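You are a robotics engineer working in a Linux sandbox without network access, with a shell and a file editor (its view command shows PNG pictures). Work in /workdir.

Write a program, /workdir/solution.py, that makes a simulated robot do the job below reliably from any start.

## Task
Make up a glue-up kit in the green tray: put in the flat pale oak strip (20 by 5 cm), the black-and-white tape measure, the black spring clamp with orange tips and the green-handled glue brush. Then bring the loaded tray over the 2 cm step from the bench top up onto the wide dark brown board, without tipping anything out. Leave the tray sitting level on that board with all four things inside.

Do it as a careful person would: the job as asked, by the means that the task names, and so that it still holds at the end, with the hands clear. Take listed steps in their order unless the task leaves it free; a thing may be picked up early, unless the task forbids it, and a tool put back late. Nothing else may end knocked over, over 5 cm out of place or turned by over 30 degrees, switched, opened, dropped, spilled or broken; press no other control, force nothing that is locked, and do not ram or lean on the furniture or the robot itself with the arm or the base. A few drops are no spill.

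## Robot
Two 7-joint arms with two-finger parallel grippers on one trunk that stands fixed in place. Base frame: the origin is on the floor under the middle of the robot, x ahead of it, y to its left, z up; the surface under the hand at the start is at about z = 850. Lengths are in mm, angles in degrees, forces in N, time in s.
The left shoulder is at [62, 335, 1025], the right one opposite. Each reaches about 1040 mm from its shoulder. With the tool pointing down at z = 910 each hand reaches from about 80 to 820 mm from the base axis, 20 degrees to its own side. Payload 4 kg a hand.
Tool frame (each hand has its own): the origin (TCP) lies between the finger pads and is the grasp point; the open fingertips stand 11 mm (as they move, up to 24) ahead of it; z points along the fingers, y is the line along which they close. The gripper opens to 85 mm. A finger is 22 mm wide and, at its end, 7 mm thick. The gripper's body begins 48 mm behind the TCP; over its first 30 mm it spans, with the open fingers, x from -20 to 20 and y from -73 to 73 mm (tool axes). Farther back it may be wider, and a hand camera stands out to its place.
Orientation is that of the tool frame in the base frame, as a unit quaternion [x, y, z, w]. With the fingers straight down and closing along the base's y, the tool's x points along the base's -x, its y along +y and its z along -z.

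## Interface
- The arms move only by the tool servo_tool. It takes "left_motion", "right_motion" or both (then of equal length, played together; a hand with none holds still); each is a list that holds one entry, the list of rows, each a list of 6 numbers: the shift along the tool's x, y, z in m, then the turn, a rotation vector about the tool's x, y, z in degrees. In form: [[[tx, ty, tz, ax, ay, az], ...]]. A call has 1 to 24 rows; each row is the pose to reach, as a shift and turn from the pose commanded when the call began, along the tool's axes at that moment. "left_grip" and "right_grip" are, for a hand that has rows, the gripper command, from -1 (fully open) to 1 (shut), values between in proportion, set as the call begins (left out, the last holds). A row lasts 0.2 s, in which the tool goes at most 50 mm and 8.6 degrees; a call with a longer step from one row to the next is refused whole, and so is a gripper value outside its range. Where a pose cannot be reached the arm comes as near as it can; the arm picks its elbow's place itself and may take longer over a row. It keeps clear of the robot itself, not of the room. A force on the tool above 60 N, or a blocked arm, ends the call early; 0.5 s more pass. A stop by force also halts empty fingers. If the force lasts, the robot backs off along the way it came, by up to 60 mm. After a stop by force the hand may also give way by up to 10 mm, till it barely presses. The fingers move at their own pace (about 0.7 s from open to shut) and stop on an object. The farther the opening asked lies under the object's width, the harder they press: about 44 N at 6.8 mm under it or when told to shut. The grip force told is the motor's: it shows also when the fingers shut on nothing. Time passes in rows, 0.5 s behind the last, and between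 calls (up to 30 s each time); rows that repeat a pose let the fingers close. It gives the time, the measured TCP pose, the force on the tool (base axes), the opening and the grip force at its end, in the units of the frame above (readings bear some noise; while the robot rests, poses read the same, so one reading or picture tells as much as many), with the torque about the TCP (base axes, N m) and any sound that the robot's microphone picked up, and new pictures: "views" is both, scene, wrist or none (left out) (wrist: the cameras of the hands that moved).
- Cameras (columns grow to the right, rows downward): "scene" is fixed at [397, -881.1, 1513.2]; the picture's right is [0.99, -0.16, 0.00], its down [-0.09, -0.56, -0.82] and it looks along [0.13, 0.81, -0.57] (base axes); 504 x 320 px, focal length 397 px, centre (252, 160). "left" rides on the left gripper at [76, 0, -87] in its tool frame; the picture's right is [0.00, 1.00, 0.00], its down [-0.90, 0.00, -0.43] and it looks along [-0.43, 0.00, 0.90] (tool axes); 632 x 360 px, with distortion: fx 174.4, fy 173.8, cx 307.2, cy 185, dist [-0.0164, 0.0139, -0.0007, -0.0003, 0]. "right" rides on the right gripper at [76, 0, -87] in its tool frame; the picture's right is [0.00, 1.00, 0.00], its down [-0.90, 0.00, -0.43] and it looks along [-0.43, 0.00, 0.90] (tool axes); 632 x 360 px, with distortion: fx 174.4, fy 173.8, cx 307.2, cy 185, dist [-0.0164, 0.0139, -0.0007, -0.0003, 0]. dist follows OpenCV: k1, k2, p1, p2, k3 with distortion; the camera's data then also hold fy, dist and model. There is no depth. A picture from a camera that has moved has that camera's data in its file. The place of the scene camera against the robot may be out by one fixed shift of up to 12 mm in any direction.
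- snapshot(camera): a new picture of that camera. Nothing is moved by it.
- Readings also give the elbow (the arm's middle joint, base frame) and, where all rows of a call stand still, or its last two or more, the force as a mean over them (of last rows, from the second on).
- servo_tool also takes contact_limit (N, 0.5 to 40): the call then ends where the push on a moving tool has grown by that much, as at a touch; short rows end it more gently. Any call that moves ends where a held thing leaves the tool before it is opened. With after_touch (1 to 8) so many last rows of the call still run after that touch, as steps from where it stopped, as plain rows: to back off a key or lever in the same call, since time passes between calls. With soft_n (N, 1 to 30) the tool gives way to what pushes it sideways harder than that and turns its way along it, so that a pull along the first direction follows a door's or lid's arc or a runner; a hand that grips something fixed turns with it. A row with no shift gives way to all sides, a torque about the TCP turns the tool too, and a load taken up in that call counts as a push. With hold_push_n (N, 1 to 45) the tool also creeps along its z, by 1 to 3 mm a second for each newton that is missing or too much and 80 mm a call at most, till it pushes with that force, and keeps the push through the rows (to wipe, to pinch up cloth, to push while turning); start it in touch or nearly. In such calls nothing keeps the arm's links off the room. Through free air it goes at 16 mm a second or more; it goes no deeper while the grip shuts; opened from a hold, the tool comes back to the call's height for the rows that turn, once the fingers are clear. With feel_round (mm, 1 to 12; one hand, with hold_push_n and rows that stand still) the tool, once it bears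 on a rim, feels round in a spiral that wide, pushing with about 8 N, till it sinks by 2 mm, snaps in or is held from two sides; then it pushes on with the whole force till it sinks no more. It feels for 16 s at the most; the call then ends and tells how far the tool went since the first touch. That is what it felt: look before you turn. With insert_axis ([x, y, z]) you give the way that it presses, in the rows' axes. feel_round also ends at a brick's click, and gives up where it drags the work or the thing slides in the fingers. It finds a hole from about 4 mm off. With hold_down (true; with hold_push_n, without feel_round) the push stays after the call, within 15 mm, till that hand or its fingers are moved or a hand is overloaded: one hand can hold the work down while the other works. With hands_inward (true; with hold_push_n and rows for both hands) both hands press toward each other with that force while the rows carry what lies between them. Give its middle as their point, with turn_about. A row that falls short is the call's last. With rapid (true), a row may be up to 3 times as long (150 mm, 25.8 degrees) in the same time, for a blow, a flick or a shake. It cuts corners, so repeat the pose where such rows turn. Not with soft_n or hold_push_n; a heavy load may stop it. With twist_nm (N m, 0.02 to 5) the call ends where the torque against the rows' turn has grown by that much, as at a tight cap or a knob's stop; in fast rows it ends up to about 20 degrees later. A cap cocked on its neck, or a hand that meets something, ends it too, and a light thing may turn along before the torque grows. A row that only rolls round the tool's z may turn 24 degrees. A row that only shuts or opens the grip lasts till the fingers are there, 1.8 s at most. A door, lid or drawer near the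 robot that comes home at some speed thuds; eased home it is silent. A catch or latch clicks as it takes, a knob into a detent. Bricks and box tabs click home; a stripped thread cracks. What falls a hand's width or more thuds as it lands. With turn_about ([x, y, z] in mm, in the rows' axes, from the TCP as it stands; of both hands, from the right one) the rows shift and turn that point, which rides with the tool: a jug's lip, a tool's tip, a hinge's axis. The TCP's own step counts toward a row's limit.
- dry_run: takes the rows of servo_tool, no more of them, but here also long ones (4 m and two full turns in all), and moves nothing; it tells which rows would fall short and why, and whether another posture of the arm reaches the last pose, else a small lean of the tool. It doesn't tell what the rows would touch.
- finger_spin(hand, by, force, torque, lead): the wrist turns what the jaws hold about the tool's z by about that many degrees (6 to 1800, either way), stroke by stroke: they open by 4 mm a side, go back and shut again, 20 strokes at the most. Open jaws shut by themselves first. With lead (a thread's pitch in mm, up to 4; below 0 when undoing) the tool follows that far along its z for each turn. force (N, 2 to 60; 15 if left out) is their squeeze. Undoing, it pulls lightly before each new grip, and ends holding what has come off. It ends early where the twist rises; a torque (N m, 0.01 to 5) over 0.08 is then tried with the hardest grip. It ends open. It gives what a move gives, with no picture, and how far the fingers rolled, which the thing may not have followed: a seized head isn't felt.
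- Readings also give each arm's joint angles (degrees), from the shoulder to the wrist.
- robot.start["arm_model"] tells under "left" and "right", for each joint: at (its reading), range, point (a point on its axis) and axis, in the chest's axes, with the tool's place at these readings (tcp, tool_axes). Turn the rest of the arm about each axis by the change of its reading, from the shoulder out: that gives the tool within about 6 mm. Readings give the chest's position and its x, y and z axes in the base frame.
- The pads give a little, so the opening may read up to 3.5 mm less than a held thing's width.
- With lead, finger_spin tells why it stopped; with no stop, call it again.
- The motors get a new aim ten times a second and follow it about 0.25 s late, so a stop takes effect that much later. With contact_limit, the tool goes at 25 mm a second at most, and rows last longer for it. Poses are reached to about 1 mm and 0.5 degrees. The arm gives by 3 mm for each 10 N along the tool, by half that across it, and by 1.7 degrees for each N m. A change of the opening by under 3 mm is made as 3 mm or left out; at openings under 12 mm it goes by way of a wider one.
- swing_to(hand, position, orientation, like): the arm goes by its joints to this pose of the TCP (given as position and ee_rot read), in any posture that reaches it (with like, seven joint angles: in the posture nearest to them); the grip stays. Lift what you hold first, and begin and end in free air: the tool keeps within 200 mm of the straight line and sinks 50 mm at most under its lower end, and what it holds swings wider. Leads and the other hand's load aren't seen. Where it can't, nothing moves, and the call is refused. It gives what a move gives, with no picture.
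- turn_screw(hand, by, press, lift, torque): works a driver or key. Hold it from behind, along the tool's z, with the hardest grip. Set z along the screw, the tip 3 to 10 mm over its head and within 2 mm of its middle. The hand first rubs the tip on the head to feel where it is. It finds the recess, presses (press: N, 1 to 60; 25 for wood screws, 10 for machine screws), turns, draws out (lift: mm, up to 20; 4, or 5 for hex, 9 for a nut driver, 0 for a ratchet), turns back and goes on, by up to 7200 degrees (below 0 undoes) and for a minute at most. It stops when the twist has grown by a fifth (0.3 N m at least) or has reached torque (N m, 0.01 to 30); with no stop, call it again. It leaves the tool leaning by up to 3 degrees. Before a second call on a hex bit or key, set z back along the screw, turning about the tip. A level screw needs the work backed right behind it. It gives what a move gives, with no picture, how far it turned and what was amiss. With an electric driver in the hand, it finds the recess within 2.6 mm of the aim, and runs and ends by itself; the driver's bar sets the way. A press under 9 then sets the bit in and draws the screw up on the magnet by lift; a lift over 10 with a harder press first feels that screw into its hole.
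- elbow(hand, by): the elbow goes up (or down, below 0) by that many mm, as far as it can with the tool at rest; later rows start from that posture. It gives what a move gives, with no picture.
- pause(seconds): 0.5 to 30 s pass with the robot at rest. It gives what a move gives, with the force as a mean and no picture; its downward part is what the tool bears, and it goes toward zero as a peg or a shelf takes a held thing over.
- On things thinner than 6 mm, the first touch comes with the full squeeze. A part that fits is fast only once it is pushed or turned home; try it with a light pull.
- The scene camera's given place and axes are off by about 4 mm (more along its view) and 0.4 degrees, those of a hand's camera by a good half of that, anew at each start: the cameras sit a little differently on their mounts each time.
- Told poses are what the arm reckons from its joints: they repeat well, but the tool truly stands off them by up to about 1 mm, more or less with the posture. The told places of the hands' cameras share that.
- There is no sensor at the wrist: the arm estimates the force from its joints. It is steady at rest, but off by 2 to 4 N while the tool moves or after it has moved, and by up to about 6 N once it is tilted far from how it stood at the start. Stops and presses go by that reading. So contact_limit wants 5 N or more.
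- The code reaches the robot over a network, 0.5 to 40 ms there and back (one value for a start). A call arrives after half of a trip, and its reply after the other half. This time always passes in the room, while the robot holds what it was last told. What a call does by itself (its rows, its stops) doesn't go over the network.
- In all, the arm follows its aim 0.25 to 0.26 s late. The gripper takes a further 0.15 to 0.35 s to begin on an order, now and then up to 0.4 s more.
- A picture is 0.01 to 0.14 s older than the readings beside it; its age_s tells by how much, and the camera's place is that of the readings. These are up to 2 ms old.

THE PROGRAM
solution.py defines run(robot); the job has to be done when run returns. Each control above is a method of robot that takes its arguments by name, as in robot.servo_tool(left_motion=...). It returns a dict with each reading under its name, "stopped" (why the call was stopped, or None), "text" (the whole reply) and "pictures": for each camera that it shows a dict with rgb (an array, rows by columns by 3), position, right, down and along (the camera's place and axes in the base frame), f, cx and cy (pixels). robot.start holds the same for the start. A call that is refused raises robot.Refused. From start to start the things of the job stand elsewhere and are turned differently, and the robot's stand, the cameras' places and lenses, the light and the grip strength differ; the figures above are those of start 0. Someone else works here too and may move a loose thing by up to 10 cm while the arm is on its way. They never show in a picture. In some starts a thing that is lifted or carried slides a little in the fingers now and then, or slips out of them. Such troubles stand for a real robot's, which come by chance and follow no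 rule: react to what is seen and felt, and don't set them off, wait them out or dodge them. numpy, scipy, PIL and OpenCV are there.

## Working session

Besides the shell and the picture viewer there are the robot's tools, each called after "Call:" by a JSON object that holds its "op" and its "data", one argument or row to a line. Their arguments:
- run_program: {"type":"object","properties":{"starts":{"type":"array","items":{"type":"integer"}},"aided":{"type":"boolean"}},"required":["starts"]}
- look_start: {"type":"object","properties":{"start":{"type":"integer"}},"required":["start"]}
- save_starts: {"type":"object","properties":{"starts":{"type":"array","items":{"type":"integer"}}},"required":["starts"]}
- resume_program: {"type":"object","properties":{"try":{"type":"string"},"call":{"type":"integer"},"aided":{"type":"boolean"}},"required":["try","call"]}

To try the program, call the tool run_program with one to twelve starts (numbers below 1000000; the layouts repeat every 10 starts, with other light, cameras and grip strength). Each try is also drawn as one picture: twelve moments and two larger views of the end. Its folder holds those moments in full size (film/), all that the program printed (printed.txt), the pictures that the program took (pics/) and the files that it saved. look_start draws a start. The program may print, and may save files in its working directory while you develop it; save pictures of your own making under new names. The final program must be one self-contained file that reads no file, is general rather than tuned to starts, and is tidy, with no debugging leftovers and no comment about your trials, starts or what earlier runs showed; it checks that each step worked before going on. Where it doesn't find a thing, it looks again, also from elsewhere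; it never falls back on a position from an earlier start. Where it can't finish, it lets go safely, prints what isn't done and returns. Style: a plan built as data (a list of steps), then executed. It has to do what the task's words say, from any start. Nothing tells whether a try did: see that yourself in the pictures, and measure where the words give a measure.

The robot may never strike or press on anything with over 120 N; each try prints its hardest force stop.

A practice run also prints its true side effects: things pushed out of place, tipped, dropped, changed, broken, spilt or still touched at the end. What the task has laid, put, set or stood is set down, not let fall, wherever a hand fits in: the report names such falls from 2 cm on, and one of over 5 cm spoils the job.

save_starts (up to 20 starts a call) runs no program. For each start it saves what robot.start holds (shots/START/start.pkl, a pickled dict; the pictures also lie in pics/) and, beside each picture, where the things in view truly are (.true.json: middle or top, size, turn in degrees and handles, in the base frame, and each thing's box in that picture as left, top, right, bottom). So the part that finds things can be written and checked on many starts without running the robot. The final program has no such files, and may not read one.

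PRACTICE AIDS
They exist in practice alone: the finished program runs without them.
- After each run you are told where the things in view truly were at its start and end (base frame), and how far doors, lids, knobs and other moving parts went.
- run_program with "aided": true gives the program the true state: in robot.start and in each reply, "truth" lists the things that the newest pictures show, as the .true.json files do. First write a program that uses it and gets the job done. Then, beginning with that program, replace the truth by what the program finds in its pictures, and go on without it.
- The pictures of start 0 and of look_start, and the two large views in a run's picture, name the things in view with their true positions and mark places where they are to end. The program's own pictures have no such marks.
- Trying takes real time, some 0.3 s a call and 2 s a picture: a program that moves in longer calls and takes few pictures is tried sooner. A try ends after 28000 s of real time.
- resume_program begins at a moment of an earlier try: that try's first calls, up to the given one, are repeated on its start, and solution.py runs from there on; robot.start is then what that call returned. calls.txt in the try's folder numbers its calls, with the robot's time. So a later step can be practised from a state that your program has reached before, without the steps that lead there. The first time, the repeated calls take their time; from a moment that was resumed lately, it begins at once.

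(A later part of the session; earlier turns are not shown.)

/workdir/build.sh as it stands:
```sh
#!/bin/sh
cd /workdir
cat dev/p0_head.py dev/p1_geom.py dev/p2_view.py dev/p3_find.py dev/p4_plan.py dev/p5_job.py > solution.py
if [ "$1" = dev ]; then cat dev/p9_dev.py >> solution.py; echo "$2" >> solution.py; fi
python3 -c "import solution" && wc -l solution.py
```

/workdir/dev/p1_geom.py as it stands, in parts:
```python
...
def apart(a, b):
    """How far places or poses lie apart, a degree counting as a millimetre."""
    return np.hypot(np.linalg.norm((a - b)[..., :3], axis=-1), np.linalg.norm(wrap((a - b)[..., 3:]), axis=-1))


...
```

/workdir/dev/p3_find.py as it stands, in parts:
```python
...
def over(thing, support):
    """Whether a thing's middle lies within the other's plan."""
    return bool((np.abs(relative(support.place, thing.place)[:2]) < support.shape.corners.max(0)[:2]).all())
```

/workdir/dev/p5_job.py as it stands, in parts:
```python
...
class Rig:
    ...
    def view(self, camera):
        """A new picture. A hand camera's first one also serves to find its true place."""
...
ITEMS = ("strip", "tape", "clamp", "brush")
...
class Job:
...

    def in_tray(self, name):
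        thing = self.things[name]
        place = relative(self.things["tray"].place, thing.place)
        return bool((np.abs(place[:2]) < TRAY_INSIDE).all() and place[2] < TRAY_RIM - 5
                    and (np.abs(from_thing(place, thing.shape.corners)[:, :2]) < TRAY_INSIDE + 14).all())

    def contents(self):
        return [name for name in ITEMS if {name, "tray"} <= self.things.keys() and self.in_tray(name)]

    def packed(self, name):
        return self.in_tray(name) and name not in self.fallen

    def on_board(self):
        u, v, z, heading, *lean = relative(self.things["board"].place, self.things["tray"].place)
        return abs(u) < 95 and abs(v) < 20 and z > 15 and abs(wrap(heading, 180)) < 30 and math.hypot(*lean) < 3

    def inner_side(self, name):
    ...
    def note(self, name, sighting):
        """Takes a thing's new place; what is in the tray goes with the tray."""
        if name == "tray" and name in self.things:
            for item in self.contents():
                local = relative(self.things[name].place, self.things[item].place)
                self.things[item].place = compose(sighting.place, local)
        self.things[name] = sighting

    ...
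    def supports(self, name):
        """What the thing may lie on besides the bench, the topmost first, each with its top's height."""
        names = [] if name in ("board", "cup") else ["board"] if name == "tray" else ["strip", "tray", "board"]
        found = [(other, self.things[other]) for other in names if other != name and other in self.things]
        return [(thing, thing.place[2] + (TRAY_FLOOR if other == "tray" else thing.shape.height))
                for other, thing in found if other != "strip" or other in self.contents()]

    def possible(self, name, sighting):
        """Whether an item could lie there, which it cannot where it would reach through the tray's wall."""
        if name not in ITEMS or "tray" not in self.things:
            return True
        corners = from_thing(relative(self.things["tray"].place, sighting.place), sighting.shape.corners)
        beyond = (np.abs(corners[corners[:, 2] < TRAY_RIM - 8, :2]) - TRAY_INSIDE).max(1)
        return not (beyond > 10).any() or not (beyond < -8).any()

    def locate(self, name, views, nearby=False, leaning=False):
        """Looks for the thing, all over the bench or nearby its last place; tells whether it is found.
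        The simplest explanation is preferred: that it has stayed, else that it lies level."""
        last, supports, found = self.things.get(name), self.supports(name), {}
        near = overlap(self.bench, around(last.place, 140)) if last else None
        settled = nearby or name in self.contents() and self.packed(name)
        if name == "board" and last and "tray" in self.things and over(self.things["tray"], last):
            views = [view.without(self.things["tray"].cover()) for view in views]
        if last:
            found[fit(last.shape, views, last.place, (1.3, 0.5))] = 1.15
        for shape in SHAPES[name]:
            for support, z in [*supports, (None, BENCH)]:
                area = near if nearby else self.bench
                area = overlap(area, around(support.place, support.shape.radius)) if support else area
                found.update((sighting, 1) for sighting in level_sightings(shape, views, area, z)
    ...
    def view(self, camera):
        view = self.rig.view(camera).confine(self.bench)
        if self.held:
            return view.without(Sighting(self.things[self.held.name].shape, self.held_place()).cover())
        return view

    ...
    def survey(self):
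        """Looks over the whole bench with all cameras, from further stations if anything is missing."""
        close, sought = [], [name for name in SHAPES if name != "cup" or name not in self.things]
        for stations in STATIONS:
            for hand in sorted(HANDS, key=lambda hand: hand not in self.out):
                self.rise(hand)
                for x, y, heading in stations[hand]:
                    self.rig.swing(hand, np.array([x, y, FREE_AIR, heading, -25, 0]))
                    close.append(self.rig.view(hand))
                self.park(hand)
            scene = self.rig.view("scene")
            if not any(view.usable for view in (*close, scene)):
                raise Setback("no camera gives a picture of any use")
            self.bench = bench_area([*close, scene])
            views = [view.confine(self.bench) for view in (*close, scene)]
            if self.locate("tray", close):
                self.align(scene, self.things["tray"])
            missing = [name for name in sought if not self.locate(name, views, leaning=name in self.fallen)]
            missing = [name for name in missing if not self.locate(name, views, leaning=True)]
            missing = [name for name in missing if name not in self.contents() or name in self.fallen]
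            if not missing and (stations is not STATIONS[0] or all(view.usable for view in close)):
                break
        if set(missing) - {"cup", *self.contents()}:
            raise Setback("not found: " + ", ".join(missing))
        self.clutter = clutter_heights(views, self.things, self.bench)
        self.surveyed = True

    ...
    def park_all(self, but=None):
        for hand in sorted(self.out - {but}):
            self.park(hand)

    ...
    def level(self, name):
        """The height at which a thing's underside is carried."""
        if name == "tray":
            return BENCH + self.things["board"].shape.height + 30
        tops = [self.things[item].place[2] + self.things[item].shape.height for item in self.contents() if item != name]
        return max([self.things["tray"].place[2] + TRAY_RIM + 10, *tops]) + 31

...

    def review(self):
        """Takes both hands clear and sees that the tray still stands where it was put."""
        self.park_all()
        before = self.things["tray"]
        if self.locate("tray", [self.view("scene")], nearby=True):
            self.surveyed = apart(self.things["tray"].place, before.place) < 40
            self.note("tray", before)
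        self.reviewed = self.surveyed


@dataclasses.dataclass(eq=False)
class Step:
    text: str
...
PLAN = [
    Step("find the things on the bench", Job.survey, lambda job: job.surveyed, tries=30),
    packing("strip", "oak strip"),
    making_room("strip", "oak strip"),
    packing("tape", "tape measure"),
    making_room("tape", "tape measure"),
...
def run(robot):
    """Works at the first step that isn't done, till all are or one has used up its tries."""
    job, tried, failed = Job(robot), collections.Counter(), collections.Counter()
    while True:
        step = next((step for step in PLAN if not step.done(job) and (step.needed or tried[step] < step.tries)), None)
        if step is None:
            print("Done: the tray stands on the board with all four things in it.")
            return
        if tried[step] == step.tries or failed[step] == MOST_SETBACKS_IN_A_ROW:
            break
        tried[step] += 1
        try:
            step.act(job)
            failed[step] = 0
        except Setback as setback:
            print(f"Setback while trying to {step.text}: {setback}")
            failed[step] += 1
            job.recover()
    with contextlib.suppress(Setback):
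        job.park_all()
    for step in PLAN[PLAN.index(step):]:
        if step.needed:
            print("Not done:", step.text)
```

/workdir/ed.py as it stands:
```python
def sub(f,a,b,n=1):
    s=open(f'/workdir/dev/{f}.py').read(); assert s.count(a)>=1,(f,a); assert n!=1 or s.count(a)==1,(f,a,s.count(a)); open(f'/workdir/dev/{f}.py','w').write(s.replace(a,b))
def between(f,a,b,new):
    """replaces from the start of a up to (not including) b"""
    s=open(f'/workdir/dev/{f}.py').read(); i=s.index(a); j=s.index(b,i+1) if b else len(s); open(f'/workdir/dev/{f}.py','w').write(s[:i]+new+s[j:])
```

View /workdir/runs/023_start67/film.png

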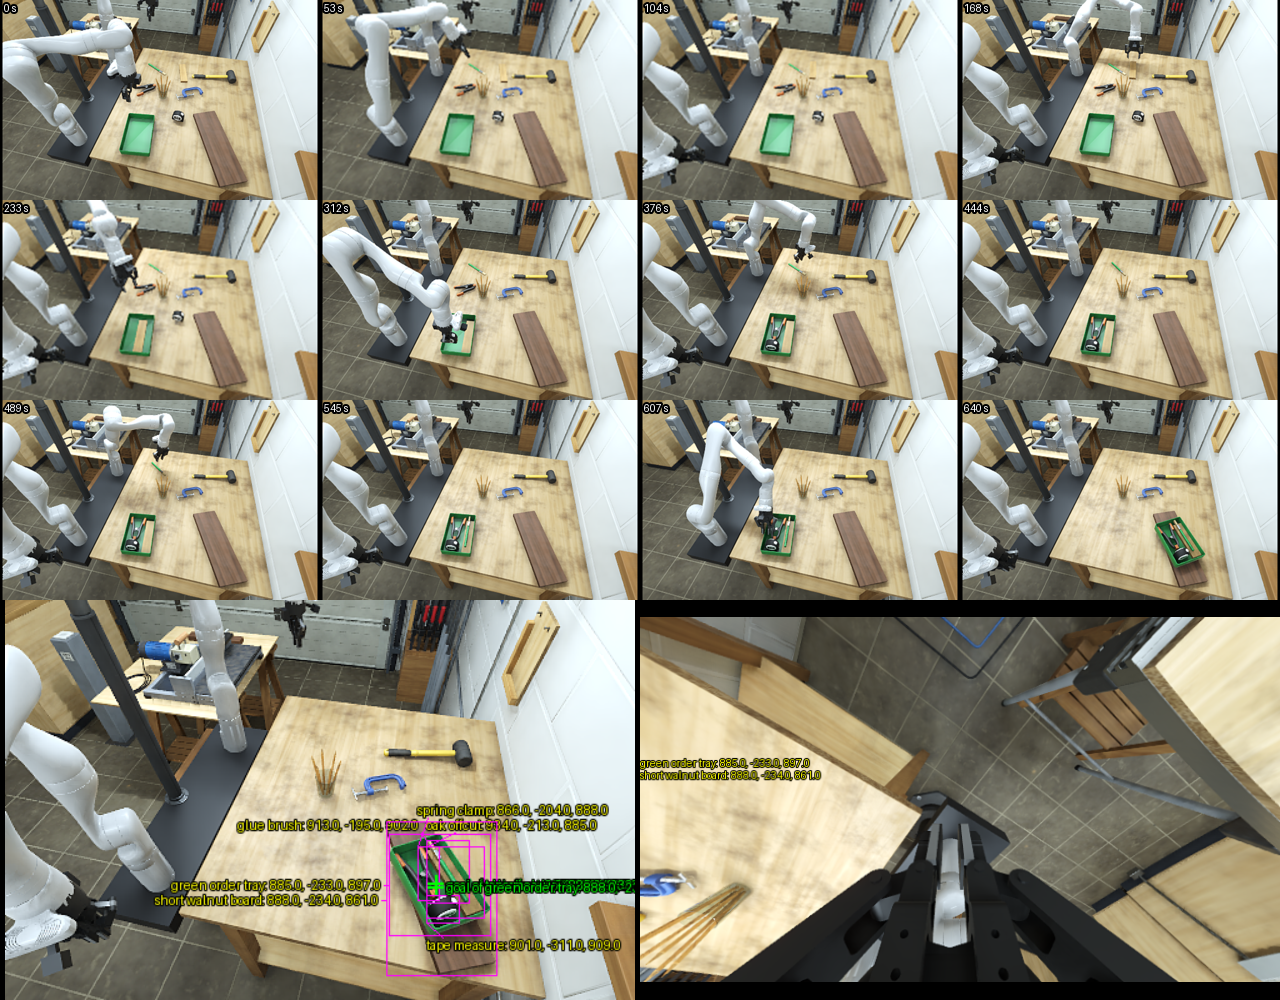

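```bash
cd /workdir && cat > dev/p0_head.py <<'EOF'
"""Packs a glue-up kit into the green tray and sets the tray on the dark brown board.

The things are found by fitting their shapes to the pictures. Grips, places and routes are chosen by their cost
on a height map of the bench. The job itself is PLAN, at the end of this file: a list of steps, each with a test
of whether it is done. Lengths are in mm, angles in degrees and forces in N.
"""
import collections
import contextlib
import copy
import dataclasses
import functools
import itertools
import math

import cv2
import numpy as np
from scipy.spatial.transform import Rotation

HANDS = ("left", "right")
UPPER_ARM, FOREARM, WRIST_TO_TCP = 420.8, 314.4, 309.5

BENCH = 850.0                           # the height of the bench top
WORK_AREA = (100, 1250, -650, 800)      # where the bench is looked for: x from, x to, y from, y to
FREE_AIR = 1100.0                       # at this height a hand is clear of all that stands on the bench
LOOK_BACK = 90.0                        # this far before a grip the hand stops for a look
RELEASE = 8.0                           # the jaws open by this much to let go

TRAY_INSIDE = np.array([117.0, 77.0])   # half its inner length and width
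TRAY_FLOOR, TRAY_RIM = 3.5, 50.0        # heights over its underside


EOF
cat > dev/e10.py <<'EOF'
import sys; sys.path.insert(0,'/workdir')
from ed import *
f='/workdir/dev/p5_job.py'
sub(f,'''    def in_tray(self, name):
        thing = self.things[name]
''','''    def known(self, *names):
        return all(name in self.things for name in names)

    def in_tray(self, name):
        if not self.known(name, "tray"):
            return False
        thing = self.things[name]
''')
sub(f,'''        return [name for name in ITEMS if {name, "tray"} <= self.things.keys() and self.in_tray(name)]
''','''        return [name for name in ITEMS if self.in_tray(name)]
''')
sub(f,'''    def on_board(self):
''','''    def on_board(self):
        if not self.known("board", "tray"):
            return False
''')
sub(f,'''        if name == "tray" and name in self.things:
            for item in self.contents():
''','''        if name == "tray":
            for item in self.contents():
''')
sub(f,'''for other in names if other != name and other in self.things]''','''for other in names if other != name and self.known(other)]''')
sub(f,'''        if name not in ITEMS or "tray" not in self.things:''','''        if name not in ITEMS or not self.known("tray"):''')
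sub(f,'''        settled = nearby or name in self.contents() and self.packed(name)
        if name == "board" and last and "tray" in self.things and over(self.things["tray"], last):''',
'''        settled = nearby or name in ITEMS and self.packed(name)
        if name == "board" and self.known("board", "tray") and over(self.things["tray"], last):''')
sub(f,'''if name != "cup" or name not in self.things]''','''if name != "cup" or not self.known(name)]''')
between(f,'''    def review(self):''','''@dataclasses.dataclass(eq=False)
class Step:''','''    def review(self):
        """Takes both hands clear and sees that the tray stands where it was put; in doubt, asks for a survey."""
        self.park_all()
        before = self.things["tray"]
        found = self.locate("tray", [self.view("scene")], nearby=True)
        self.surveyed = found and apart(self.things["tray"].place, before.place) < 40
        self.note("tray", before)
        self.reviewed = True


''')
sub(f,'''    for step in PLAN[PLAN.index(step):]:
        if step.needed:
''','''    for step in PLAN:
        if step.needed and not step.done(job):
''')
EOF
cat ed.py; python3 dev/e10.py; sed -n '/def review/,$p' dev/p5_job.py; head -3 dev/p1_geom.py; tail -3 dev/p1_geom.py | cat -A | cut -c1-60
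```

```text
def sub(f,a,b,n=1):
    s=open(f'/workdir/dev/{f}.py').read(); assert s.count(a)>=1,(f,a); assert n!=1 or s.count(a)==1,(f,a,s.count(a)); open(f'/workdir/dev/{f}.py','w').write(s.replace(a,b))
def between(f,a,b,new):
    """replaces from the start of a up to (not including) b"""
    s=open(f'/workdir/dev/{f}.py').read(); i=s.index(a); j=s.index(b,i+1) if b else len(s); open(f'/workdir/dev/{f}.py','w').write(s[:i]+new+s[j:])
    def review(self):
        """Takes both hands clear and sees that the tray still stands where it was put."""
        self.park_all()
        before = self.things["tray"]
        if self.locate("tray", [self.view("scene")], nearby=True):
            self.surveyed = apart(self.things["tray"].place, before.place) < 40
            self.note("tray", before)
        self.reviewed = self.surveyed


@dataclasses.dataclass(eq=False)
class Step:
    text: str
    act: object
    done: object
    tries: int = 10
    needed: bool = True


def packing(name, text):
    return Step(f"put the {text} in the tray", lambda job: job.bring(name), lambda job: job.packed(name))


def making_room(name, text):
    return Step(f"push the {text} to the tray's side", lambda job: job.push_aside(name),
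                lambda job: job.out_of_the_way(name), tries=2, needed=False)


PLAN = [
    Step("find the things on the bench", Job.survey, lambda job: job.surveyed, tries=30),
    packing("strip", "oak strip"),
    making_room("strip", "oak strip"),
    packing("tape", "tape measure"),
    making_room("tape", "tape measure"),
    packing("clamp", "spring clamp"),
    packing("brush", "glue brush"),
    Step("bring the tray up onto the board", lambda job: job.bring("tray"), Job.on_board),
    Step("take the hands clear and look at the result", Job.review, lambda job: job.reviewed),
]
MOST_SETBACKS_IN_A_ROW = 7


def run(robot):
    """Works at the first step that isn't done, till all are or one has used up its tries."""
    job, tried, failed = Job(robot), collections.Counter(), collections.Counter()
    while True:
        step = next((step for step in PLAN if not step.done(job) and (step.needed or tried[step] < step.tries)), None)
        if step is None:
            print("Done: the tray stands on the board with all four things in it.")
            return
        if tried[step] == step.tries or failed[step] == MOST_SETBACKS_IN_A_ROW:
            break
        tried[step] += 1
        try:
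            step.act(job)
            failed[step] = 0
        except Setback as setback:
            print(f"Setback while trying to {step.text}: {setback}")
            failed[step] += 1
            job.recover()
    with contextlib.suppress(Setback):
        job.park_all()
    for step in PLAN[PLAN.index(step):]:
        if step.needed:
            print("Not done:", step.text)
# ---------------------------------------------------------------- geometry
# A pose is [x, y, z, heading, tilt, roll]. A hand's heading is the bearing of the tool's -x (away from its
# camera), its tilt leans the fingers toward that bearing and its roll leans them along the closing line.
                   114 - bend, bend - 12, 166 - twist], axis
$
$Traceback (most recent call last):
  File "/workdir/dev/e10.py", line 4, in <module>
    sub(f,'''    def in_tray(self, name):
    ~~~^^^^^^^^^^^^^^^^^^^^^^^^^^^^^^^^^^
            thing = self.things[name]
            ^^^^^^^^^^^^^^^^^^^^^^^^^
    ...<6 lines>...
            thing = self.things[name]
            ^^^^^^^^^^^^^^^^^^^^^^^^^
    ''')
    ^^^^
  File "/workdir/ed.py", line 2, in sub
    s=open(f'/workdir/dev/{f}.py').read(); assert s.count(a)>=1,(f,a); assert n!=1 or s.count(a)==1,(f,a,s.count(a)); open(f'/workdir/dev/{f}.py','w').write(s.replace(a,b))
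      ~~~~^^^^^^^^^^^^^^^^^^^^^^^^
FileNotFoundError: [Errno 2] No such file or directory: '/workdir/dev//workdir/dev/p5_job.py.py'
```

```bash
cd /workdir && sed -i "s#f='/workdir/dev/p5_job.py'#f='p5_job'#" dev/e10.py && python3 dev/e10.py && python3 - <<'EOF'
import re
# uniform spacing between the parts: two blank lines before each section rule
for p in ('p0_head','p1_geom','p2_view','p3_find','p4_plan','p5_job'):
    f=f'/workdir/dev/{p}.py'; s=open(f).read().strip('\n')+'\n'
    if p!='p5_job': s+='\n\n'
    open(f,'w').write(s)
EOF
./build.sh; awk 'length>120{print FILENAME": "FNR": "length}' solution.py; python3 -m pyflakes solution.py 2>&1 | head; python3 -m pycodestyle --max-line-length=120 solution.py 2>&1 | head; grep -n "^# ---" solution.py; python3 - <<'EOF'
import ast,re
s=open('/workdir/solution.py').read()
t=ast.parse(s)
names=set()
for n in ast.walk(t):
    if isinstance(n,(ast.FunctionDef,ast.ClassDef)): names.add(n.name)
for n in t.body:
    if isinstance(n,ast.Assign):
        for x in ast.walk(n.targets[0]):
            if isinstance(x,ast.Name): names.add(x.id)
    if isinstance(n,ast.Import): names|={a.asname or a.name for a in n.names}
print([n for n in names if len(re.findall(r'\b'+n+r'\b',s))<2])
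for k in ('any','green','brown','orange','grey','black','white','pencil','oak','bench','wood','clutter'): print(k,s.count('"'+k+'"'),end='; ')
EOF
```

```text
1483 solution.py
python3.13: No module named pyflakes
python3.13: No module named pycodestyle
32:# ---------------------------------------------------------------- geometry
192:# ---------------------------------------------------------------- pictures
355:# ---------------------------------------------------------------- the things
465:# ---------------------------------------------------------------- finding things
661:# ---------------------------------------------------------------- free space, grips and routes
900:# ---------------------------------------------------------------- the robot
973:# ---------------------------------------------------------------- the job
['__post_init__', 'run']
any 4; green 6; brown 3; orange 4; grey 7; black 2; white 2; pencil 3; oak 2; bench 2; wood 2; clutter 3; 
```

Call:
{"op": "run_program", "data": {
  "starts": [200,201,202,203,204,205,206,207,208,209],
  "aided": false
}}

```text
start 200: the program ran to its end; ended at 297 s after 145 calls; force stops 0; side effects: none; picture: runs/024_start200/film.png
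truly, at the start (base frame, mm): oak offcut middle [599.0, 201.0, 859.0], turned 5.0 degrees; green order tray middle [390.0, -154.0, 875.0], turned -1.0 degrees; glue brush middle [444.0, 323.0, 856.0], turned -166.0 degrees; spring clamp middle [299.0, 115.0, 862.0], turned -103.0 degrees; tape measure middle [735.0, -44.0, 883.0], turned 168.0 degrees; short walnut board middle [850.0, -275.0, 861.0], turned -160.0 degrees; pencil middle [430.0, 62.0, 928.0], turned 120.0 degrees; pencil middle [458.0, 62.0, 928.0], turned 60.0 degrees; pencil middle [416.0, 39.0, 928.0], turned 180.0 degrees; pencil middle [472.0, 39.0, 928.0], turned 0.0 degrees; pencil middle [430.0, 16.0, 928.0], turned -120.0 degrees; pencil middle [458.0, 16.0, 928.0], turned -60.0 degrees; pencil cup middle [444.0, 39.0, 893.0], turned 0.0 degrees; g clamp middle [620.0, 100.0, 863.0], turned 25.0 degrees
truly, at the end (base frame, mm): oak offcut middle [870.0, -323.0, 885.0], turned 28.0 degrees; green order tray middle [850.0, -275.0, 897.0], turned -152.0 degrees; glue brush middle [862.0, -318.0, 900.0], turned -153.0 degrees; spring clamp middle [844.0, -226.0, 888.0], turned 28.0 degrees; tape measure middle [761.0, -304.0, 909.0], turned -66.0 degrees; short walnut board middle [850.0, -275.0, 861.0], turned -160.0 degrees
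Done: the tray stands on the board with all four things in it.

start 201: the program ran to its end; ended at 291 s after 147 calls; force stops 0; side effects: none; picture: runs/024_start201/film.png
truly, at the start (base frame, mm): oak offcut middle [630.0, 277.0, 859.0], turned 5.0 degrees; green order tray middle [577.0, -211.0, 875.0], turned 95.0 degrees; glue brush middle [428.0, 377.0, 856.0], turned -62.0 degrees; spring clamp middle [309.0, 39.0, 862.0], turned -171.0 degrees; tape measure middle [711.0, -17.0, 883.0], turned 33.0 degrees; short walnut board middle [862.0, -70.0, 861.0], turned -85.0 degrees; pencil middle [446.0, 115.0, 928.0], turned 180.0 degrees; pencil middle [460.0, 138.0, 928.0], turned 120.0 degrees; pencil middle [460.0, 92.0, 928.0], turned -120.0 degrees; pencil middle [488.0, 138.0, 928.0], turned 60.0 degrees; pencil middle [488.0, 92.0, 928.0], turned -60.0 degrees; pencil middle [502.0, 115.0, 928.0], turned 0.0 degrees; pencil cup middle [474.0, 115.0, 893.0], turned 0.0 degrees
truly, at the end (base frame, mm): oak offcut middle [914.0, -79.0, 885.0], turned 80.0 degrees; green order tray middle [864.0, -68.0, 897.0], turned -100.0 degrees; glue brush middle [905.0, -71.0, 900.0], turned 80.0 degrees; spring clamp middle [857.0, -93.0, 888.0], turned -105.0 degrees; tape measure middle [856.0, 12.0, 909.0], turned 170.0 degrees; short walnut board middle [862.0, -70.0, 861.0], turned -85.0 degrees
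Done: the tray stands on the board with all four things in it.

start 202: the program ran to its end; ended at 650 s after 345 calls; force stops 0; side effects: none; picture: runs/024_start202/film.png
truly, at the start (base frame, mm): oak offcut middle [630.0, 96.0, 859.0], turned 5.0 degrees; green order tray middle [616.0, -343.0, 875.0], turned 149.0 degrees; glue brush middle [406.0, 217.0, 856.0], turned 132.0 degrees; spring clamp middle [360.0, -12.0, 862.0], turned -100.0 degrees; tape measure middle [682.0, -138.0, 883.0], turned -158.0 degrees; short walnut board middle [950.0, -155.0, 861.0], turned 89.0 degrees; pencil middle [460.0, -43.0, 928.0], turned 120.0 degrees; pencil middle [488.0, -43.0, 928.0], turned 60.0 degrees; pencil middle [446.0, -66.0, 928.0], turned 180.0 degrees; pencil middle [502.0, -66.0, 928.0], turned 0.0 degrees; pencil middle [460.0, -89.0, 928.0], turned -120.0 degrees; pencil middle [488.0, -89.0, 928.0], turned -60.0 degrees; pencil cup middle [474.0, -66.0, 893.0], turned 0.0 degrees; g clamp middle [650.0, -5.0, 863.0], turned 25.0 degrees
truly, at the end (base frame, mm): oak offcut middle [994.0, -190.0, 885.0], turned -114.0 degrees; green order tray middle [947.0, -172.0, 897.0], turned 66.0 degrees; glue brush middle [987.0, -188.0, 900.0], turned 67.0 degrees; spring clamp middle [950.0, -150.0, 888.0], turned -121.0 degrees; tape measure middle [888.0, -232.0, 909.0], turned -24.0 degrees; short walnut board middle [950.0, -155.0, 861.0], turned 89.0 degrees
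Setback while trying to put the tape measure in the tray: the tape is not to be seen
Done: the tray stands on the board with all four things in it.

start 203: the program ran to its end; ended at 322 s after 166 calls; force stops 0; side effects: none; picture: runs/024_start203/film.png
truly, at the start (base frame, mm): oak offcut middle [541.0, 443.0, 859.0], turned 102.0 degrees; green order tray middle [527.0, -178.0, 875.0], turned -73.0 degrees; glue brush middle [417.0, 400.0, 856.0], turned 66.0 degrees; spring clamp middle [337.0, 86.0, 862.0], turned 138.0 degrees; tape measure middle [758.0, 30.0, 883.0], turned 88.0 degrees; short walnut board middle [921.0, -41.0, 861.0], turned -101.0 degrees; pencil middle [460.0, 84.0, 928.0], turned -120.0 degrees; pencil middle [460.0, 130.0, 928.0], turned 120.0 degrees; pencil middle [488.0, 84.0, 928.0], turned -60.0 degrees; pencil middle [446.0, 107.0, 928.0], turned 180.0 degrees; pencil middle [488.0, 130.0, 928.0], turned 60.0 degrees; pencil middle [502.0, 107.0, 928.0], turned 0.0 degrees; pencil cup middle [474.0, 107.0, 893.0], turned 0.0 degrees; g clamp middle [650.0, 168.0, 863.0], turned 25.0 degrees
truly, at the end (base frame, mm): oak offcut middle [970.0, -61.0, 885.0], turned 72.0 degrees; green order tray middle [924.0, -35.0, 897.0], turned -108.0 degrees; glue brush middle [964.0, -52.0, 900.0], turned 72.0 degrees; spring clamp middle [912.0, -67.0, 888.0], turned -107.0 degrees; tape measure middle [938.0, 56.0, 909.0], turned -18.0 degrees; short walnut board middle [921.0, -41.0, 861.0], turned -101.0 degrees
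Setback while trying to put the glue brush in the tray: the brush is not between the fingers as planned
Done: the tray stands on the board with all four things in it.

start 204: the program ran to its end; ended at 278 s after 143 calls; force stops 0; side effects: none; picture: runs/024_start204/film.png
truly, at the start (base frame, mm): oak offcut middle [572.0, 360.0, 859.0], turned -105.0 degrees; green order tray middle [361.0, -323.0, 875.0], turned 103.0 degrees; glue brush middle [345.0, 199.0, 856.0], turned -179.0 degrees; spring clamp middle [318.0, -47.0, 862.0], turned 164.0 degrees; tape measure middle [532.0, -117.0, 883.0], turned 88.0 degrees; short walnut board middle [843.0, -365.0, 861.0], turned -179.0 degrees; pencil middle [463.0, 12.0, 928.0], turned 120.0 degrees; pencil middle [491.0, 12.0, 928.0], turned 60.0 degrees; pencil middle [449.0, -11.0, 928.0], turned 180.0 degrees; pencil middle [505.0, -11.0, 928.0], turned 0.0 degrees; pencil middle [463.0, -34.0, 928.0], turned -120.0 degrees; pencil middle [491.0, -34.0, 928.0], turned -60.0 degrees; pencil cup middle [477.0, -11.0, 893.0], turned 0.0 degrees; g clamp middle [653.0, 50.0, 863.0], turned 25.0 degrees
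truly, at the end (base frame, mm): oak offcut middle [847.0, -307.0, 885.0], turned -180.0 degrees; green order tray middle [845.0, -359.0, 897.0], turned 0.0 degrees; glue brush middle [848.0, -316.0, 900.0], turned -180.0 degrees; spring clamp middle [815.0, -360.0, 888.0], turned 3.0 degrees; tape measure middle [921.0, -377.0, 909.0], turned 91.0 degrees; short walnut board middle [843.0, -365.0, 861.0], turned -179.0 degrees
Done: the tray stands on the board with all four things in it.

start 205: the program ran to its end; ended at 313 s after 158 calls; force stops 0; side effects: none; picture: runs/024_start205/film.png
truly, at the start (base frame, mm): oak offcut middle [575.0, 372.0, 859.0], turned 90.0 degrees; green order tray middle [381.0, -197.0, 875.0], turned 106.0 degrees; glue brush middle [374.0, 329.0, 856.0], turned -152.0 degrees; spring clamp middle [312.0, 153.0, 862.0], turned 55.0 degrees; tape measure middle [588.0, -70.0, 883.0], turned -127.0 degrees; short walnut board middle [843.0, -208.0, 861.0], turned -105.0 degrees; pencil middle [510.0, 113.0, 928.0], turned 120.0 degrees; pencil middle [496.0, 90.0, 928.0], turned 180.0 degrees; pencil middle [538.0, 113.0, 928.0], turned 60.0 degrees; pencil middle [510.0, 67.0, 928.0], turned -120.0 degrees; pencil middle [552.0, 90.0, 928.0], turned 0.0 degrees; pencil middle [538.0, 67.0, 928.0], turned -60.0 degrees; pencil cup middle [524.0, 90.0, 893.0], turned 0.0 degrees; g clamp middle [700.0, 150.0, 863.0], turned 25.0 degrees
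truly, at the end (base frame, mm): oak offcut middle [898.0, -219.0, 885.0], turned 74.0 degrees; green order tray middle [848.0, -204.0, 897.0], turned 74.0 degrees; glue brush middle [892.0, -212.0, 900.0], turned 74.0 degrees; spring clamp middle [814.0, -167.0, 888.0], turned 74.0 degrees; tape measure middle [798.0, -267.0, 909.0], turned 163.0 degrees; short walnut board middle [843.0, -208.0, 861.0], turned -105.0 degrees
Setback while trying to take the hands clear and look at the result: there is no free way for the right hand
Setback while trying to find the things on the bench: there is no free way for the right hand
Done: the tray stands on the board with all four things in it.

start 206: the program ran to its end; ended at 267 s after 141 calls; force stops 0; side effects: none; picture: runs/024_start206/film.png
truly, at the start (base frame, mm): oak offcut middle [680.0, 272.0, 859.0], turned 5.0 degrees; green order tray middle [435.0, -234.0, 875.0], turned -117.0 degrees; glue brush middle [382.0, 269.0, 856.0], turned 43.0 degrees; spring clamp middle [265.0, 106.0, 864.0], turned -63.0 degrees; tape measure middle [582.0, -3.0, 883.0], turned 4.0 degrees; short walnut board middle [908.0, -163.0, 861.0], turned 11.0 degrees; pencil middle [510.0, 88.0, 928.0], turned -120.0 degrees; pencil middle [538.0, 88.0, 928.0], turned -60.0 degrees; pencil middle [496.0, 111.0, 928.0], turned 180.0 degrees; pencil middle [552.0, 111.0, 928.0], turned 0.0 degrees; pencil middle [510.0, 134.0, 928.0], turned 120.0 degrees; pencil cup middle [524.0, 111.0, 893.0], turned 0.0 degrees; pencil middle [538.0, 134.0, 928.0], turned 60.0 degrees
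truly, at the end (base frame, mm): oak offcut middle [923.0, -206.0, 885.0], turned 11.0 degrees; green order tray middle [913.0, -155.0, 897.0], turned 11.0 degrees; glue brush middle [923.0, -197.0, 900.0], turned 10.0 degrees; spring clamp middle [872.0, -117.0, 888.0], turned 12.0 degrees; tape measure middle [982.0, -122.0, 909.0], turned -79.0 degrees; short walnut board middle [908.0, -163.0, 861.0], turned 11.0 degrees
Done: the tray stands on the board with all four things in it.

start 207: the program ran to its end; ended at 272 s after 142 calls; force stops 0; side effects: none; picture: runs/024_start207/film.png
truly, at the start (base frame, mm): oak offcut middle [630.0, 316.0, 859.0], turned 102.0 degrees; green order tray middle [450.0, -274.0, 875.0], turned 97.0 degrees; glue brush middle [417.0, 321.0, 856.0], turned 148.0 degrees; spring clamp middle [379.0, 107.0, 862.0], turned 33.0 degrees; tape measure middle [654.0, -110.0, 883.0], turned -7.0 degrees; short walnut board middle [888.0, -234.0, 861.0], turned 112.0 degrees; pencil middle [496.0, 50.0, 928.0], turned 180.0 degrees; pencil middle [510.0, 73.0, 928.0], turned 120.0 degrees; pencil middle [510.0, 27.0, 928.0], turned -120.0 degrees; pencil middle [538.0, 73.0, 928.0], turned 60.0 degrees; pencil middle [538.0, 27.0, 928.0], turned -60.0 degrees; pencil middle [552.0, 50.0, 928.0], turned 0.0 degrees; pencil cup middle [524.0, 50.0, 893.0], turned 0.0 degrees
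truly, at the end (base frame, mm): oak offcut middle [932.0, -205.0, 885.0], turned -60.0 degrees; green order tray middle [889.0, -233.0, 897.0], turned -60.0 degrees; glue brush middle [927.0, -211.0, 900.0], turned -60.0 degrees; spring clamp middle [875.0, -211.0, 888.0], turned -57.0 degrees; tape measure middle [902.0, -313.0, 909.0], turned -150.0 degrees; short walnut board middle [888.0, -234.0, 861.0], turned 112.0 degrees
Done: the tray stands on the board with all four things in it.

start 208: the program ran to its end; ended at 327 s after 166 calls; force stops 0; side effects: none; picture: runs/024_start208/film.png
truly, at the start (base frame, mm): oak offcut middle [630.0, 192.0, 859.0], turned 5.0 degrees; green order tray middle [372.0, -146.0, 875.0], turned 92.0 degrees; glue brush middle [494.0, 267.0, 856.0], turned 5.0 degrees; spring clamp middle [347.0, 159.0, 862.0], turned 129.0 degrees; tape measure middle [605.0, -66.0, 883.0], turned 56.0 degrees; short walnut board middle [870.0, -109.0, 861.0], turned 88.0 degrees; pencil middle [460.0, 53.0, 928.0], turned 120.0 degrees; pencil middle [488.0, 53.0, 928.0], turned 60.0 degrees; pencil middle [460.0, 7.0, 928.0], turned -120.0 degrees; pencil middle [446.0, 30.0, 928.0], turned 180.0 degrees; pencil middle [488.0, 7.0, 928.0], turned -60.0 degrees; pencil middle [502.0, 30.0, 928.0], turned 0.0 degrees; pencil cup middle [474.0, 30.0, 893.0], turned 0.0 degrees; g clamp middle [650.0, 91.0, 863.0], turned 25.0 degrees
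truly, at the end (base frame, mm): oak offcut middle [918.0, -124.0, 885.0], turned -108.0 degrees; green order tray middle [870.0, -108.0, 897.0], turned -108.0 degrees; glue brush middle [912.0, -117.0, 900.0], turned 72.0 degrees; spring clamp middle [857.0, -133.0, 888.0], turned -111.0 degrees; tape measure middle [867.0, -26.0, 909.0], turned 162.0 degrees; short walnut board middle [870.0, -109.0, 861.0], turned 88.0 degrees
Setback while trying to put the spring clamp in the tray: a finger met something on the way to the clamp
Done: the tray stands on the board with all four things in it.

start 209: the program ran to its end; ended at 413 s after 213 calls; force stops 0; side effects: none; picture: runs/024_start209/film.png
truly, at the start (base frame, mm): oak offcut middle [630.0, 190.0, 859.0], turned 5.0 degrees; green order tray middle [398.0, -217.0, 875.0], turned 27.0 degrees; glue brush middle [330.0, 322.0, 856.0], turned 179.0 degrees; spring clamp middle [265.0, 159.0, 862.0], turned 52.0 degrees; tape measure middle [624.0, -62.0, 883.0], turned 30.0 degrees; short walnut board middle [812.0, -288.0, 861.0], turned -150.0 degrees; pencil middle [460.0, 6.0, 928.0], turned -120.0 degrees; pencil middle [488.0, 6.0, 928.0], turned -60.0 degrees; pencil middle [446.0, 29.0, 928.0], turned 180.0 degrees; pencil middle [502.0, 29.0, 928.0], turned 0.0 degrees; pencil middle [460.0, 52.0, 928.0], turned 120.0 degrees; pencil middle [488.0, 52.0, 928.0], turned 60.0 degrees; pencil cup middle [474.0, 29.0, 893.0], turned 0.0 degrees; g clamp middle [650.0, 90.0, 863.0], turned 25.0 degrees
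truly, at the end (base frame, mm): oak offcut middle [848.0, -325.0, 885.0], turned -151.0 degrees; green order tray middle [824.0, -279.0, 897.0], turned -151.0 degrees; glue brush middle [846.0, -318.0, 900.0], turned -151.0 degrees; spring clamp middle [830.0, -224.0, 888.0], turned 30.0 degrees; tape measure middle [750.0, -299.0, 909.0], turned -61.0 degrees; short walnut board middle [812.0, -288.0, 861.0], turned -150.0 degrees
Setback while trying to put the oak strip in the tray: stopped in row 6 (left hand): the held thing left the tool; the commanded pose is now the measured one
Setback while trying to put the tape measure in the tray: the tape met something above its place
Done: the tray stands on the board with all four things in it.
```

```bash
cd /workdir && ls runs/024_start205 runs/024_start205/film && tail -32 runs/024_start205/calls.txt | cut -c1-260; cp solution.py solution_v2_10of10.py; cp -r dev dev_v2
```

```text
runs/024_start205:
calls.txt
film
film.png
pics
printed.txt
solution.py

runs/024_start205/film:
00_0s.png
01_31s.png
02_65s.png
03_85s.png
04_106s.png
05_122s.png
06_159s.png
07_181s.png
08_200s.png
09_232s.png
10_304s.png
11_313s.png
127 231.6 s snapshot
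128 233.4 s servo_tool
129 235.1 s servo_tool
130 239.0 s servo_tool
131 243.7 s servo_tool
132 244.5 s servo_tool
133 244.5 s snapshot
134 244.5 s snapshot
135 245.7 s servo_tool
136 249.1 s servo_tool
137 251.6 s servo_tool
138 252.7 s servo_tool
139 253.4 s servo_tool
140 253.5 s snapshot
141 253.5 s snapshot
142 268.2 s servo_tool
143 269.0 s servo_tool
144 277.3 s servo_tool
145 278.2 s servo_tool
146 280.4 s servo_tool
147 288.4 s swing_to
148 288.4 s snapshot
149 291.1 s swing_to
150 291.1 s snapshot
151 295.1 s swing_to
152 298.2 s swing_to
153 298.2 s snapshot
154 300.9 s swing_to
155 301.0 s snapshot
156 303.9 s swing_to
157 303.9 s snapshot
158 312.7 s snapshot
```

View /workdir/runs/024_start205/film.png

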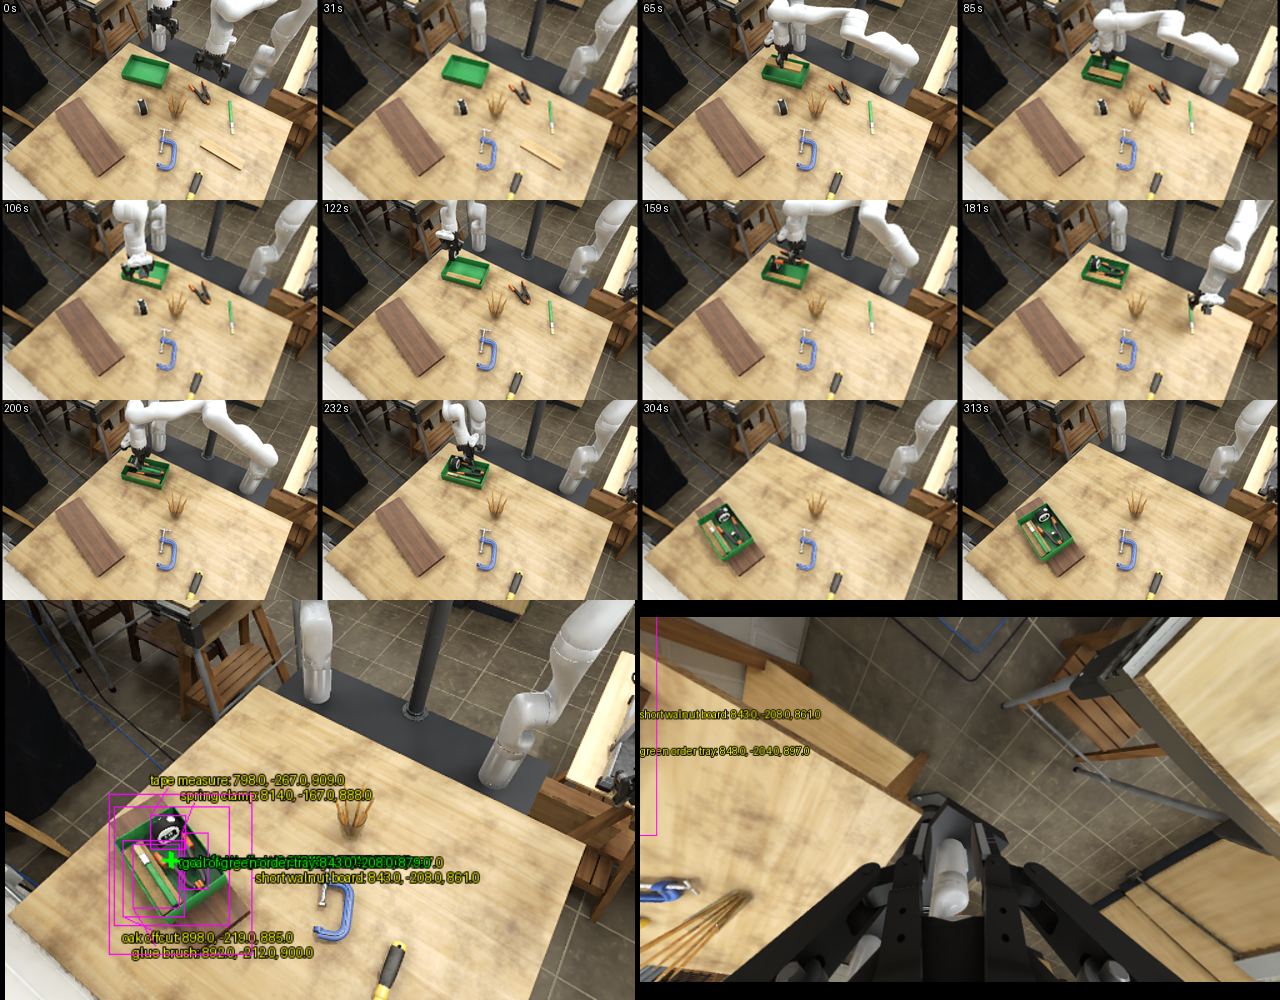

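View /workdir/runs/024_start202/film.png

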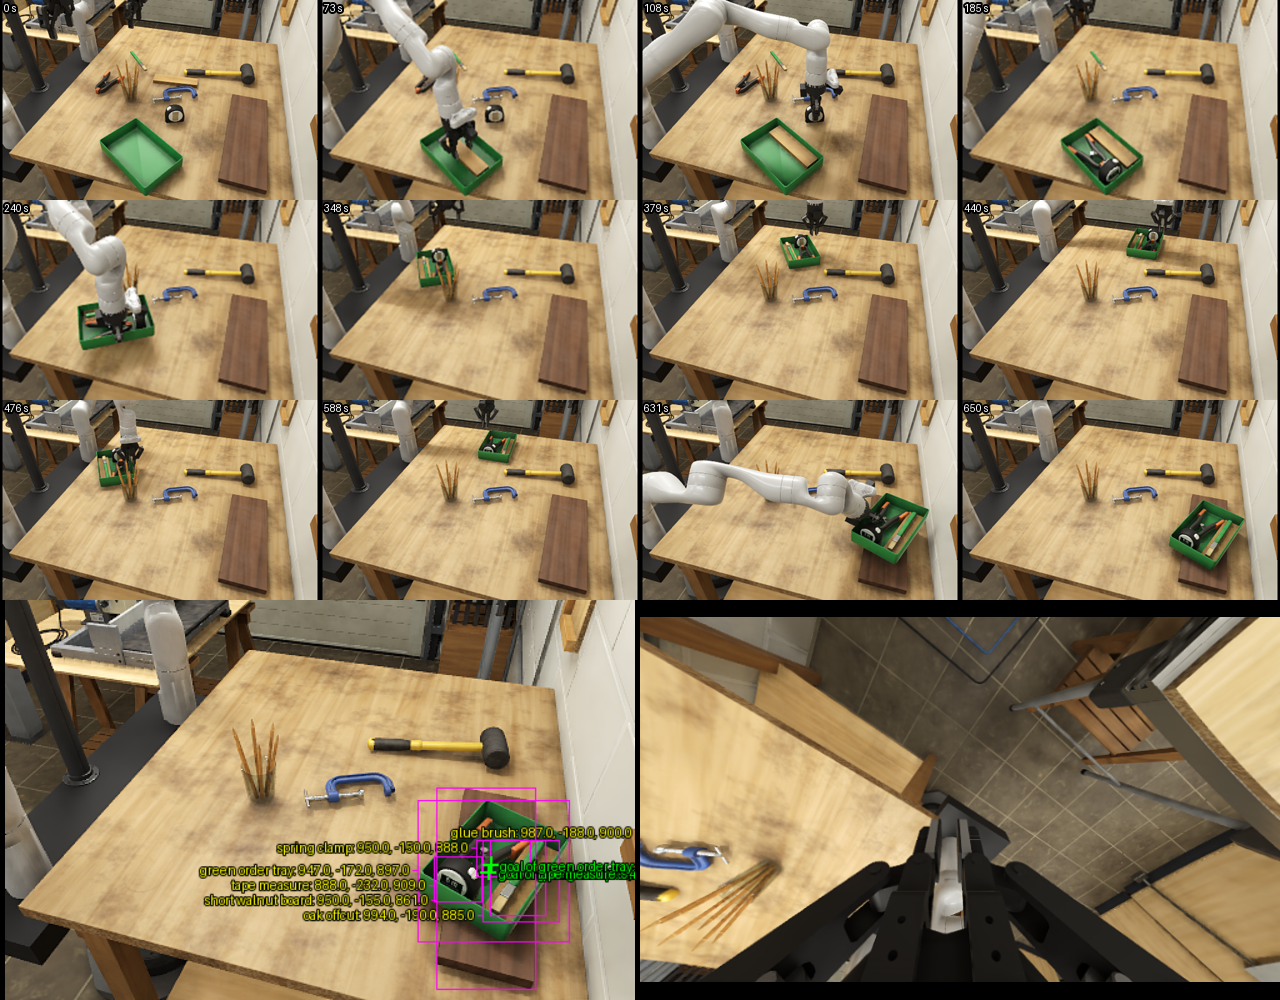

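```bash
cd /workdir && ./build.sh dev
```

```text
1570 solution.py
```

Call:
{"op": "run_program", "data": {
  "starts": [202,205,209],
  "aided": true
}}

```text
start 202: the program ran to its end; ended at 582 s after 288 calls; force stops 0; side effects: none; picture: runs/025_start202/film.png
truly, at the start (base frame, mm): oak offcut middle [630.0, 96.0, 859.0], turned 5.0 degrees; green order tray middle [616.0, -343.0, 875.0], turned 149.0 degrees; glue brush middle [406.0, 217.0, 856.0], turned 132.0 degrees; spring clamp middle [360.0, -12.0, 862.0], turned -100.0 degrees; tape measure middle [682.0, -138.0, 883.0], turned -158.0 degrees; short walnut board middle [950.0, -155.0, 861.0], turned 89.0 degrees; pencil middle [460.0, -43.0, 928.0], turned 120.0 degrees; pencil middle [488.0, -43.0, 928.0], turned 60.0 degrees; pencil middle [446.0, -66.0, 928.0], turned 180.0 degrees; pencil middle [502.0, -66.0, 928.0], turned 0.0 degrees; pencil middle [460.0, -89.0, 928.0], turned -120.0 degrees; pencil middle [488.0, -89.0, 928.0], turned -60.0 degrees; pencil cup middle [474.0, -66.0, 893.0], turned 0.0 degrees; g clamp middle [650.0, -5.0, 863.0], turned 25.0 degrees
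truly, at the end (base frame, mm): oak offcut middle [996.0, -180.0, 885.0], turned -114.0 degrees; green order tray middle [954.0, -155.0, 897.0], turned 64.0 degrees; glue brush middle [991.0, -180.0, 900.0], turned -116.0 degrees; spring clamp middle [965.0, -128.0, 888.0], turned -112.0 degrees; tape measure middle [909.0, -224.0, 909.0], turned -24.0 degrees; short walnut board middle [950.0, -155.0, 861.0], turned 89.0 degrees
Setback while trying to put the oak strip in the tray: stopped in row 8 (right hand): the held thing left the tool; the commanded pose is now the measured one
Setback while trying to put the spring clamp in the tray: stopped in row 9 (right hand): the held thing left the tool; the commanded pose is now the measured one
Setback while trying to put the glue brush in the tray: a finger met something on the way to the brush
Setback while trying to put the glue brush in the tray: stopped in row 5 (right hand): the held thing left the tool; the commanded pose is now the measured one
Setback while trying to bring the tray up onto the board: stopped in row 7 (right hand): the held thing left the tool; the commanded pose is now the measured one
Done: the tray stands on the board with all four things in it.

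start 205: the program ran to its end; ended at 531 s after 269 calls; force stops 0; side effects: none; picture: runs/025_start205/film.png
truly, at the start (base frame, mm): oak offcut middle [575.0, 372.0, 859.0], turned 90.0 degrees; green order tray middle [381.0, -197.0, 875.0], turned 106.0 degrees; glue brush middle [374.0, 329.0, 856.0], turned -152.0 degrees; spring clamp middle [312.0, 153.0, 862.0], turned 55.0 degrees; tape measure middle [588.0, -70.0, 883.0], turned -127.0 degrees; short walnut board middle [843.0, -208.0, 861.0], turned -105.0 degrees; pencil middle [510.0, 113.0, 928.0], turned 120.0 degrees; pencil middle [496.0, 90.0, 928.0], turned 180.0 degrees; pencil middle [538.0, 113.0, 928.0], turned 60.0 degrees; pencil middle [510.0, 67.0, 928.0], turned -120.0 degrees; pencil middle [552.0, 90.0, 928.0], turned 0.0 degrees; pencil middle [538.0, 67.0, 928.0], turned -60.0 degrees; pencil cup middle [524.0, 90.0, 893.0], turned 0.0 degrees; g clamp middle [700.0, 150.0, 863.0], turned 25.0 degrees
truly, at the end (base frame, mm): oak offcut middle [896.0, -214.0, 885.0], turned 74.0 degrees; green order tray middle [846.0, -204.0, 897.0], turned 74.0 degrees; glue brush middle [890.0, -214.0, 900.0], turned -105.0 degrees; spring clamp middle [811.0, -163.0, 888.0], turned 74.0 degrees; tape measure middle [807.0, -272.0, 909.0], turned 165.0 degrees; short walnut board middle [843.0, -208.0, 861.0], turned -105.0 degrees
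Setback while trying to put the glue brush in the tray: the brush is not between the fingers as planned
Setback while trying to put the glue brush in the tray: the left hand fell short
Setback while trying to put the glue brush in the tray: stopped in row 5 (left hand): the held thing left the tool; the commanded pose is now the measured one
Setback while trying to bring the tray up onto the board: the right hand fell short
Done: the tray stands on the board with all four things in it.

start 209: the program ran to its end; ended at 284 s after 151 calls; force stops 0; side effects: none; picture: runs/025_start209/film.png
truly, at the start (base frame, mm): oak offcut middle [630.0, 190.0, 859.0], turned 5.0 degrees; green order tray middle [398.0, -217.0, 875.0], turned 27.0 degrees; glue brush middle [330.0, 322.0, 856.0], turned 179.0 degrees; spring clamp middle [265.0, 159.0, 862.0], turned 52.0 degrees; tape measure middle [624.0, -62.0, 883.0], turned 30.0 degrees; short walnut board middle [812.0, -288.0, 861.0], turned -150.0 degrees; pencil middle [460.0, 6.0, 928.0], turned -120.0 degrees; pencil middle [488.0, 6.0, 928.0], turned -60.0 degrees; pencil middle [446.0, 29.0, 928.0], turned 180.0 degrees; pencil middle [502.0, 29.0, 928.0], turned 0.0 degrees; pencil middle [460.0, 52.0, 928.0], turned 120.0 degrees; pencil middle [488.0, 52.0, 928.0], turned 60.0 degrees; pencil cup middle [474.0, 29.0, 893.0], turned 0.0 degrees; g clamp middle [650.0, 90.0, 863.0], turned 25.0 degrees
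truly, at the end (base frame, mm): oak offcut middle [845.0, -328.0, 885.0], turned -151.0 degrees; green order tray middle [825.0, -279.0, 897.0], turned -151.0 degrees; glue brush middle [843.0, -320.0, 900.0], turned -152.0 degrees; spring clamp middle [828.0, -225.0, 888.0], turned 28.0 degrees; tape measure middle [748.0, -296.0, 909.0], turned -60.0 degrees; short walnut board middle [812.0, -288.0, 861.0], turned -150.0 degrees
Done: the tray stands on the board with all four things in it.
```

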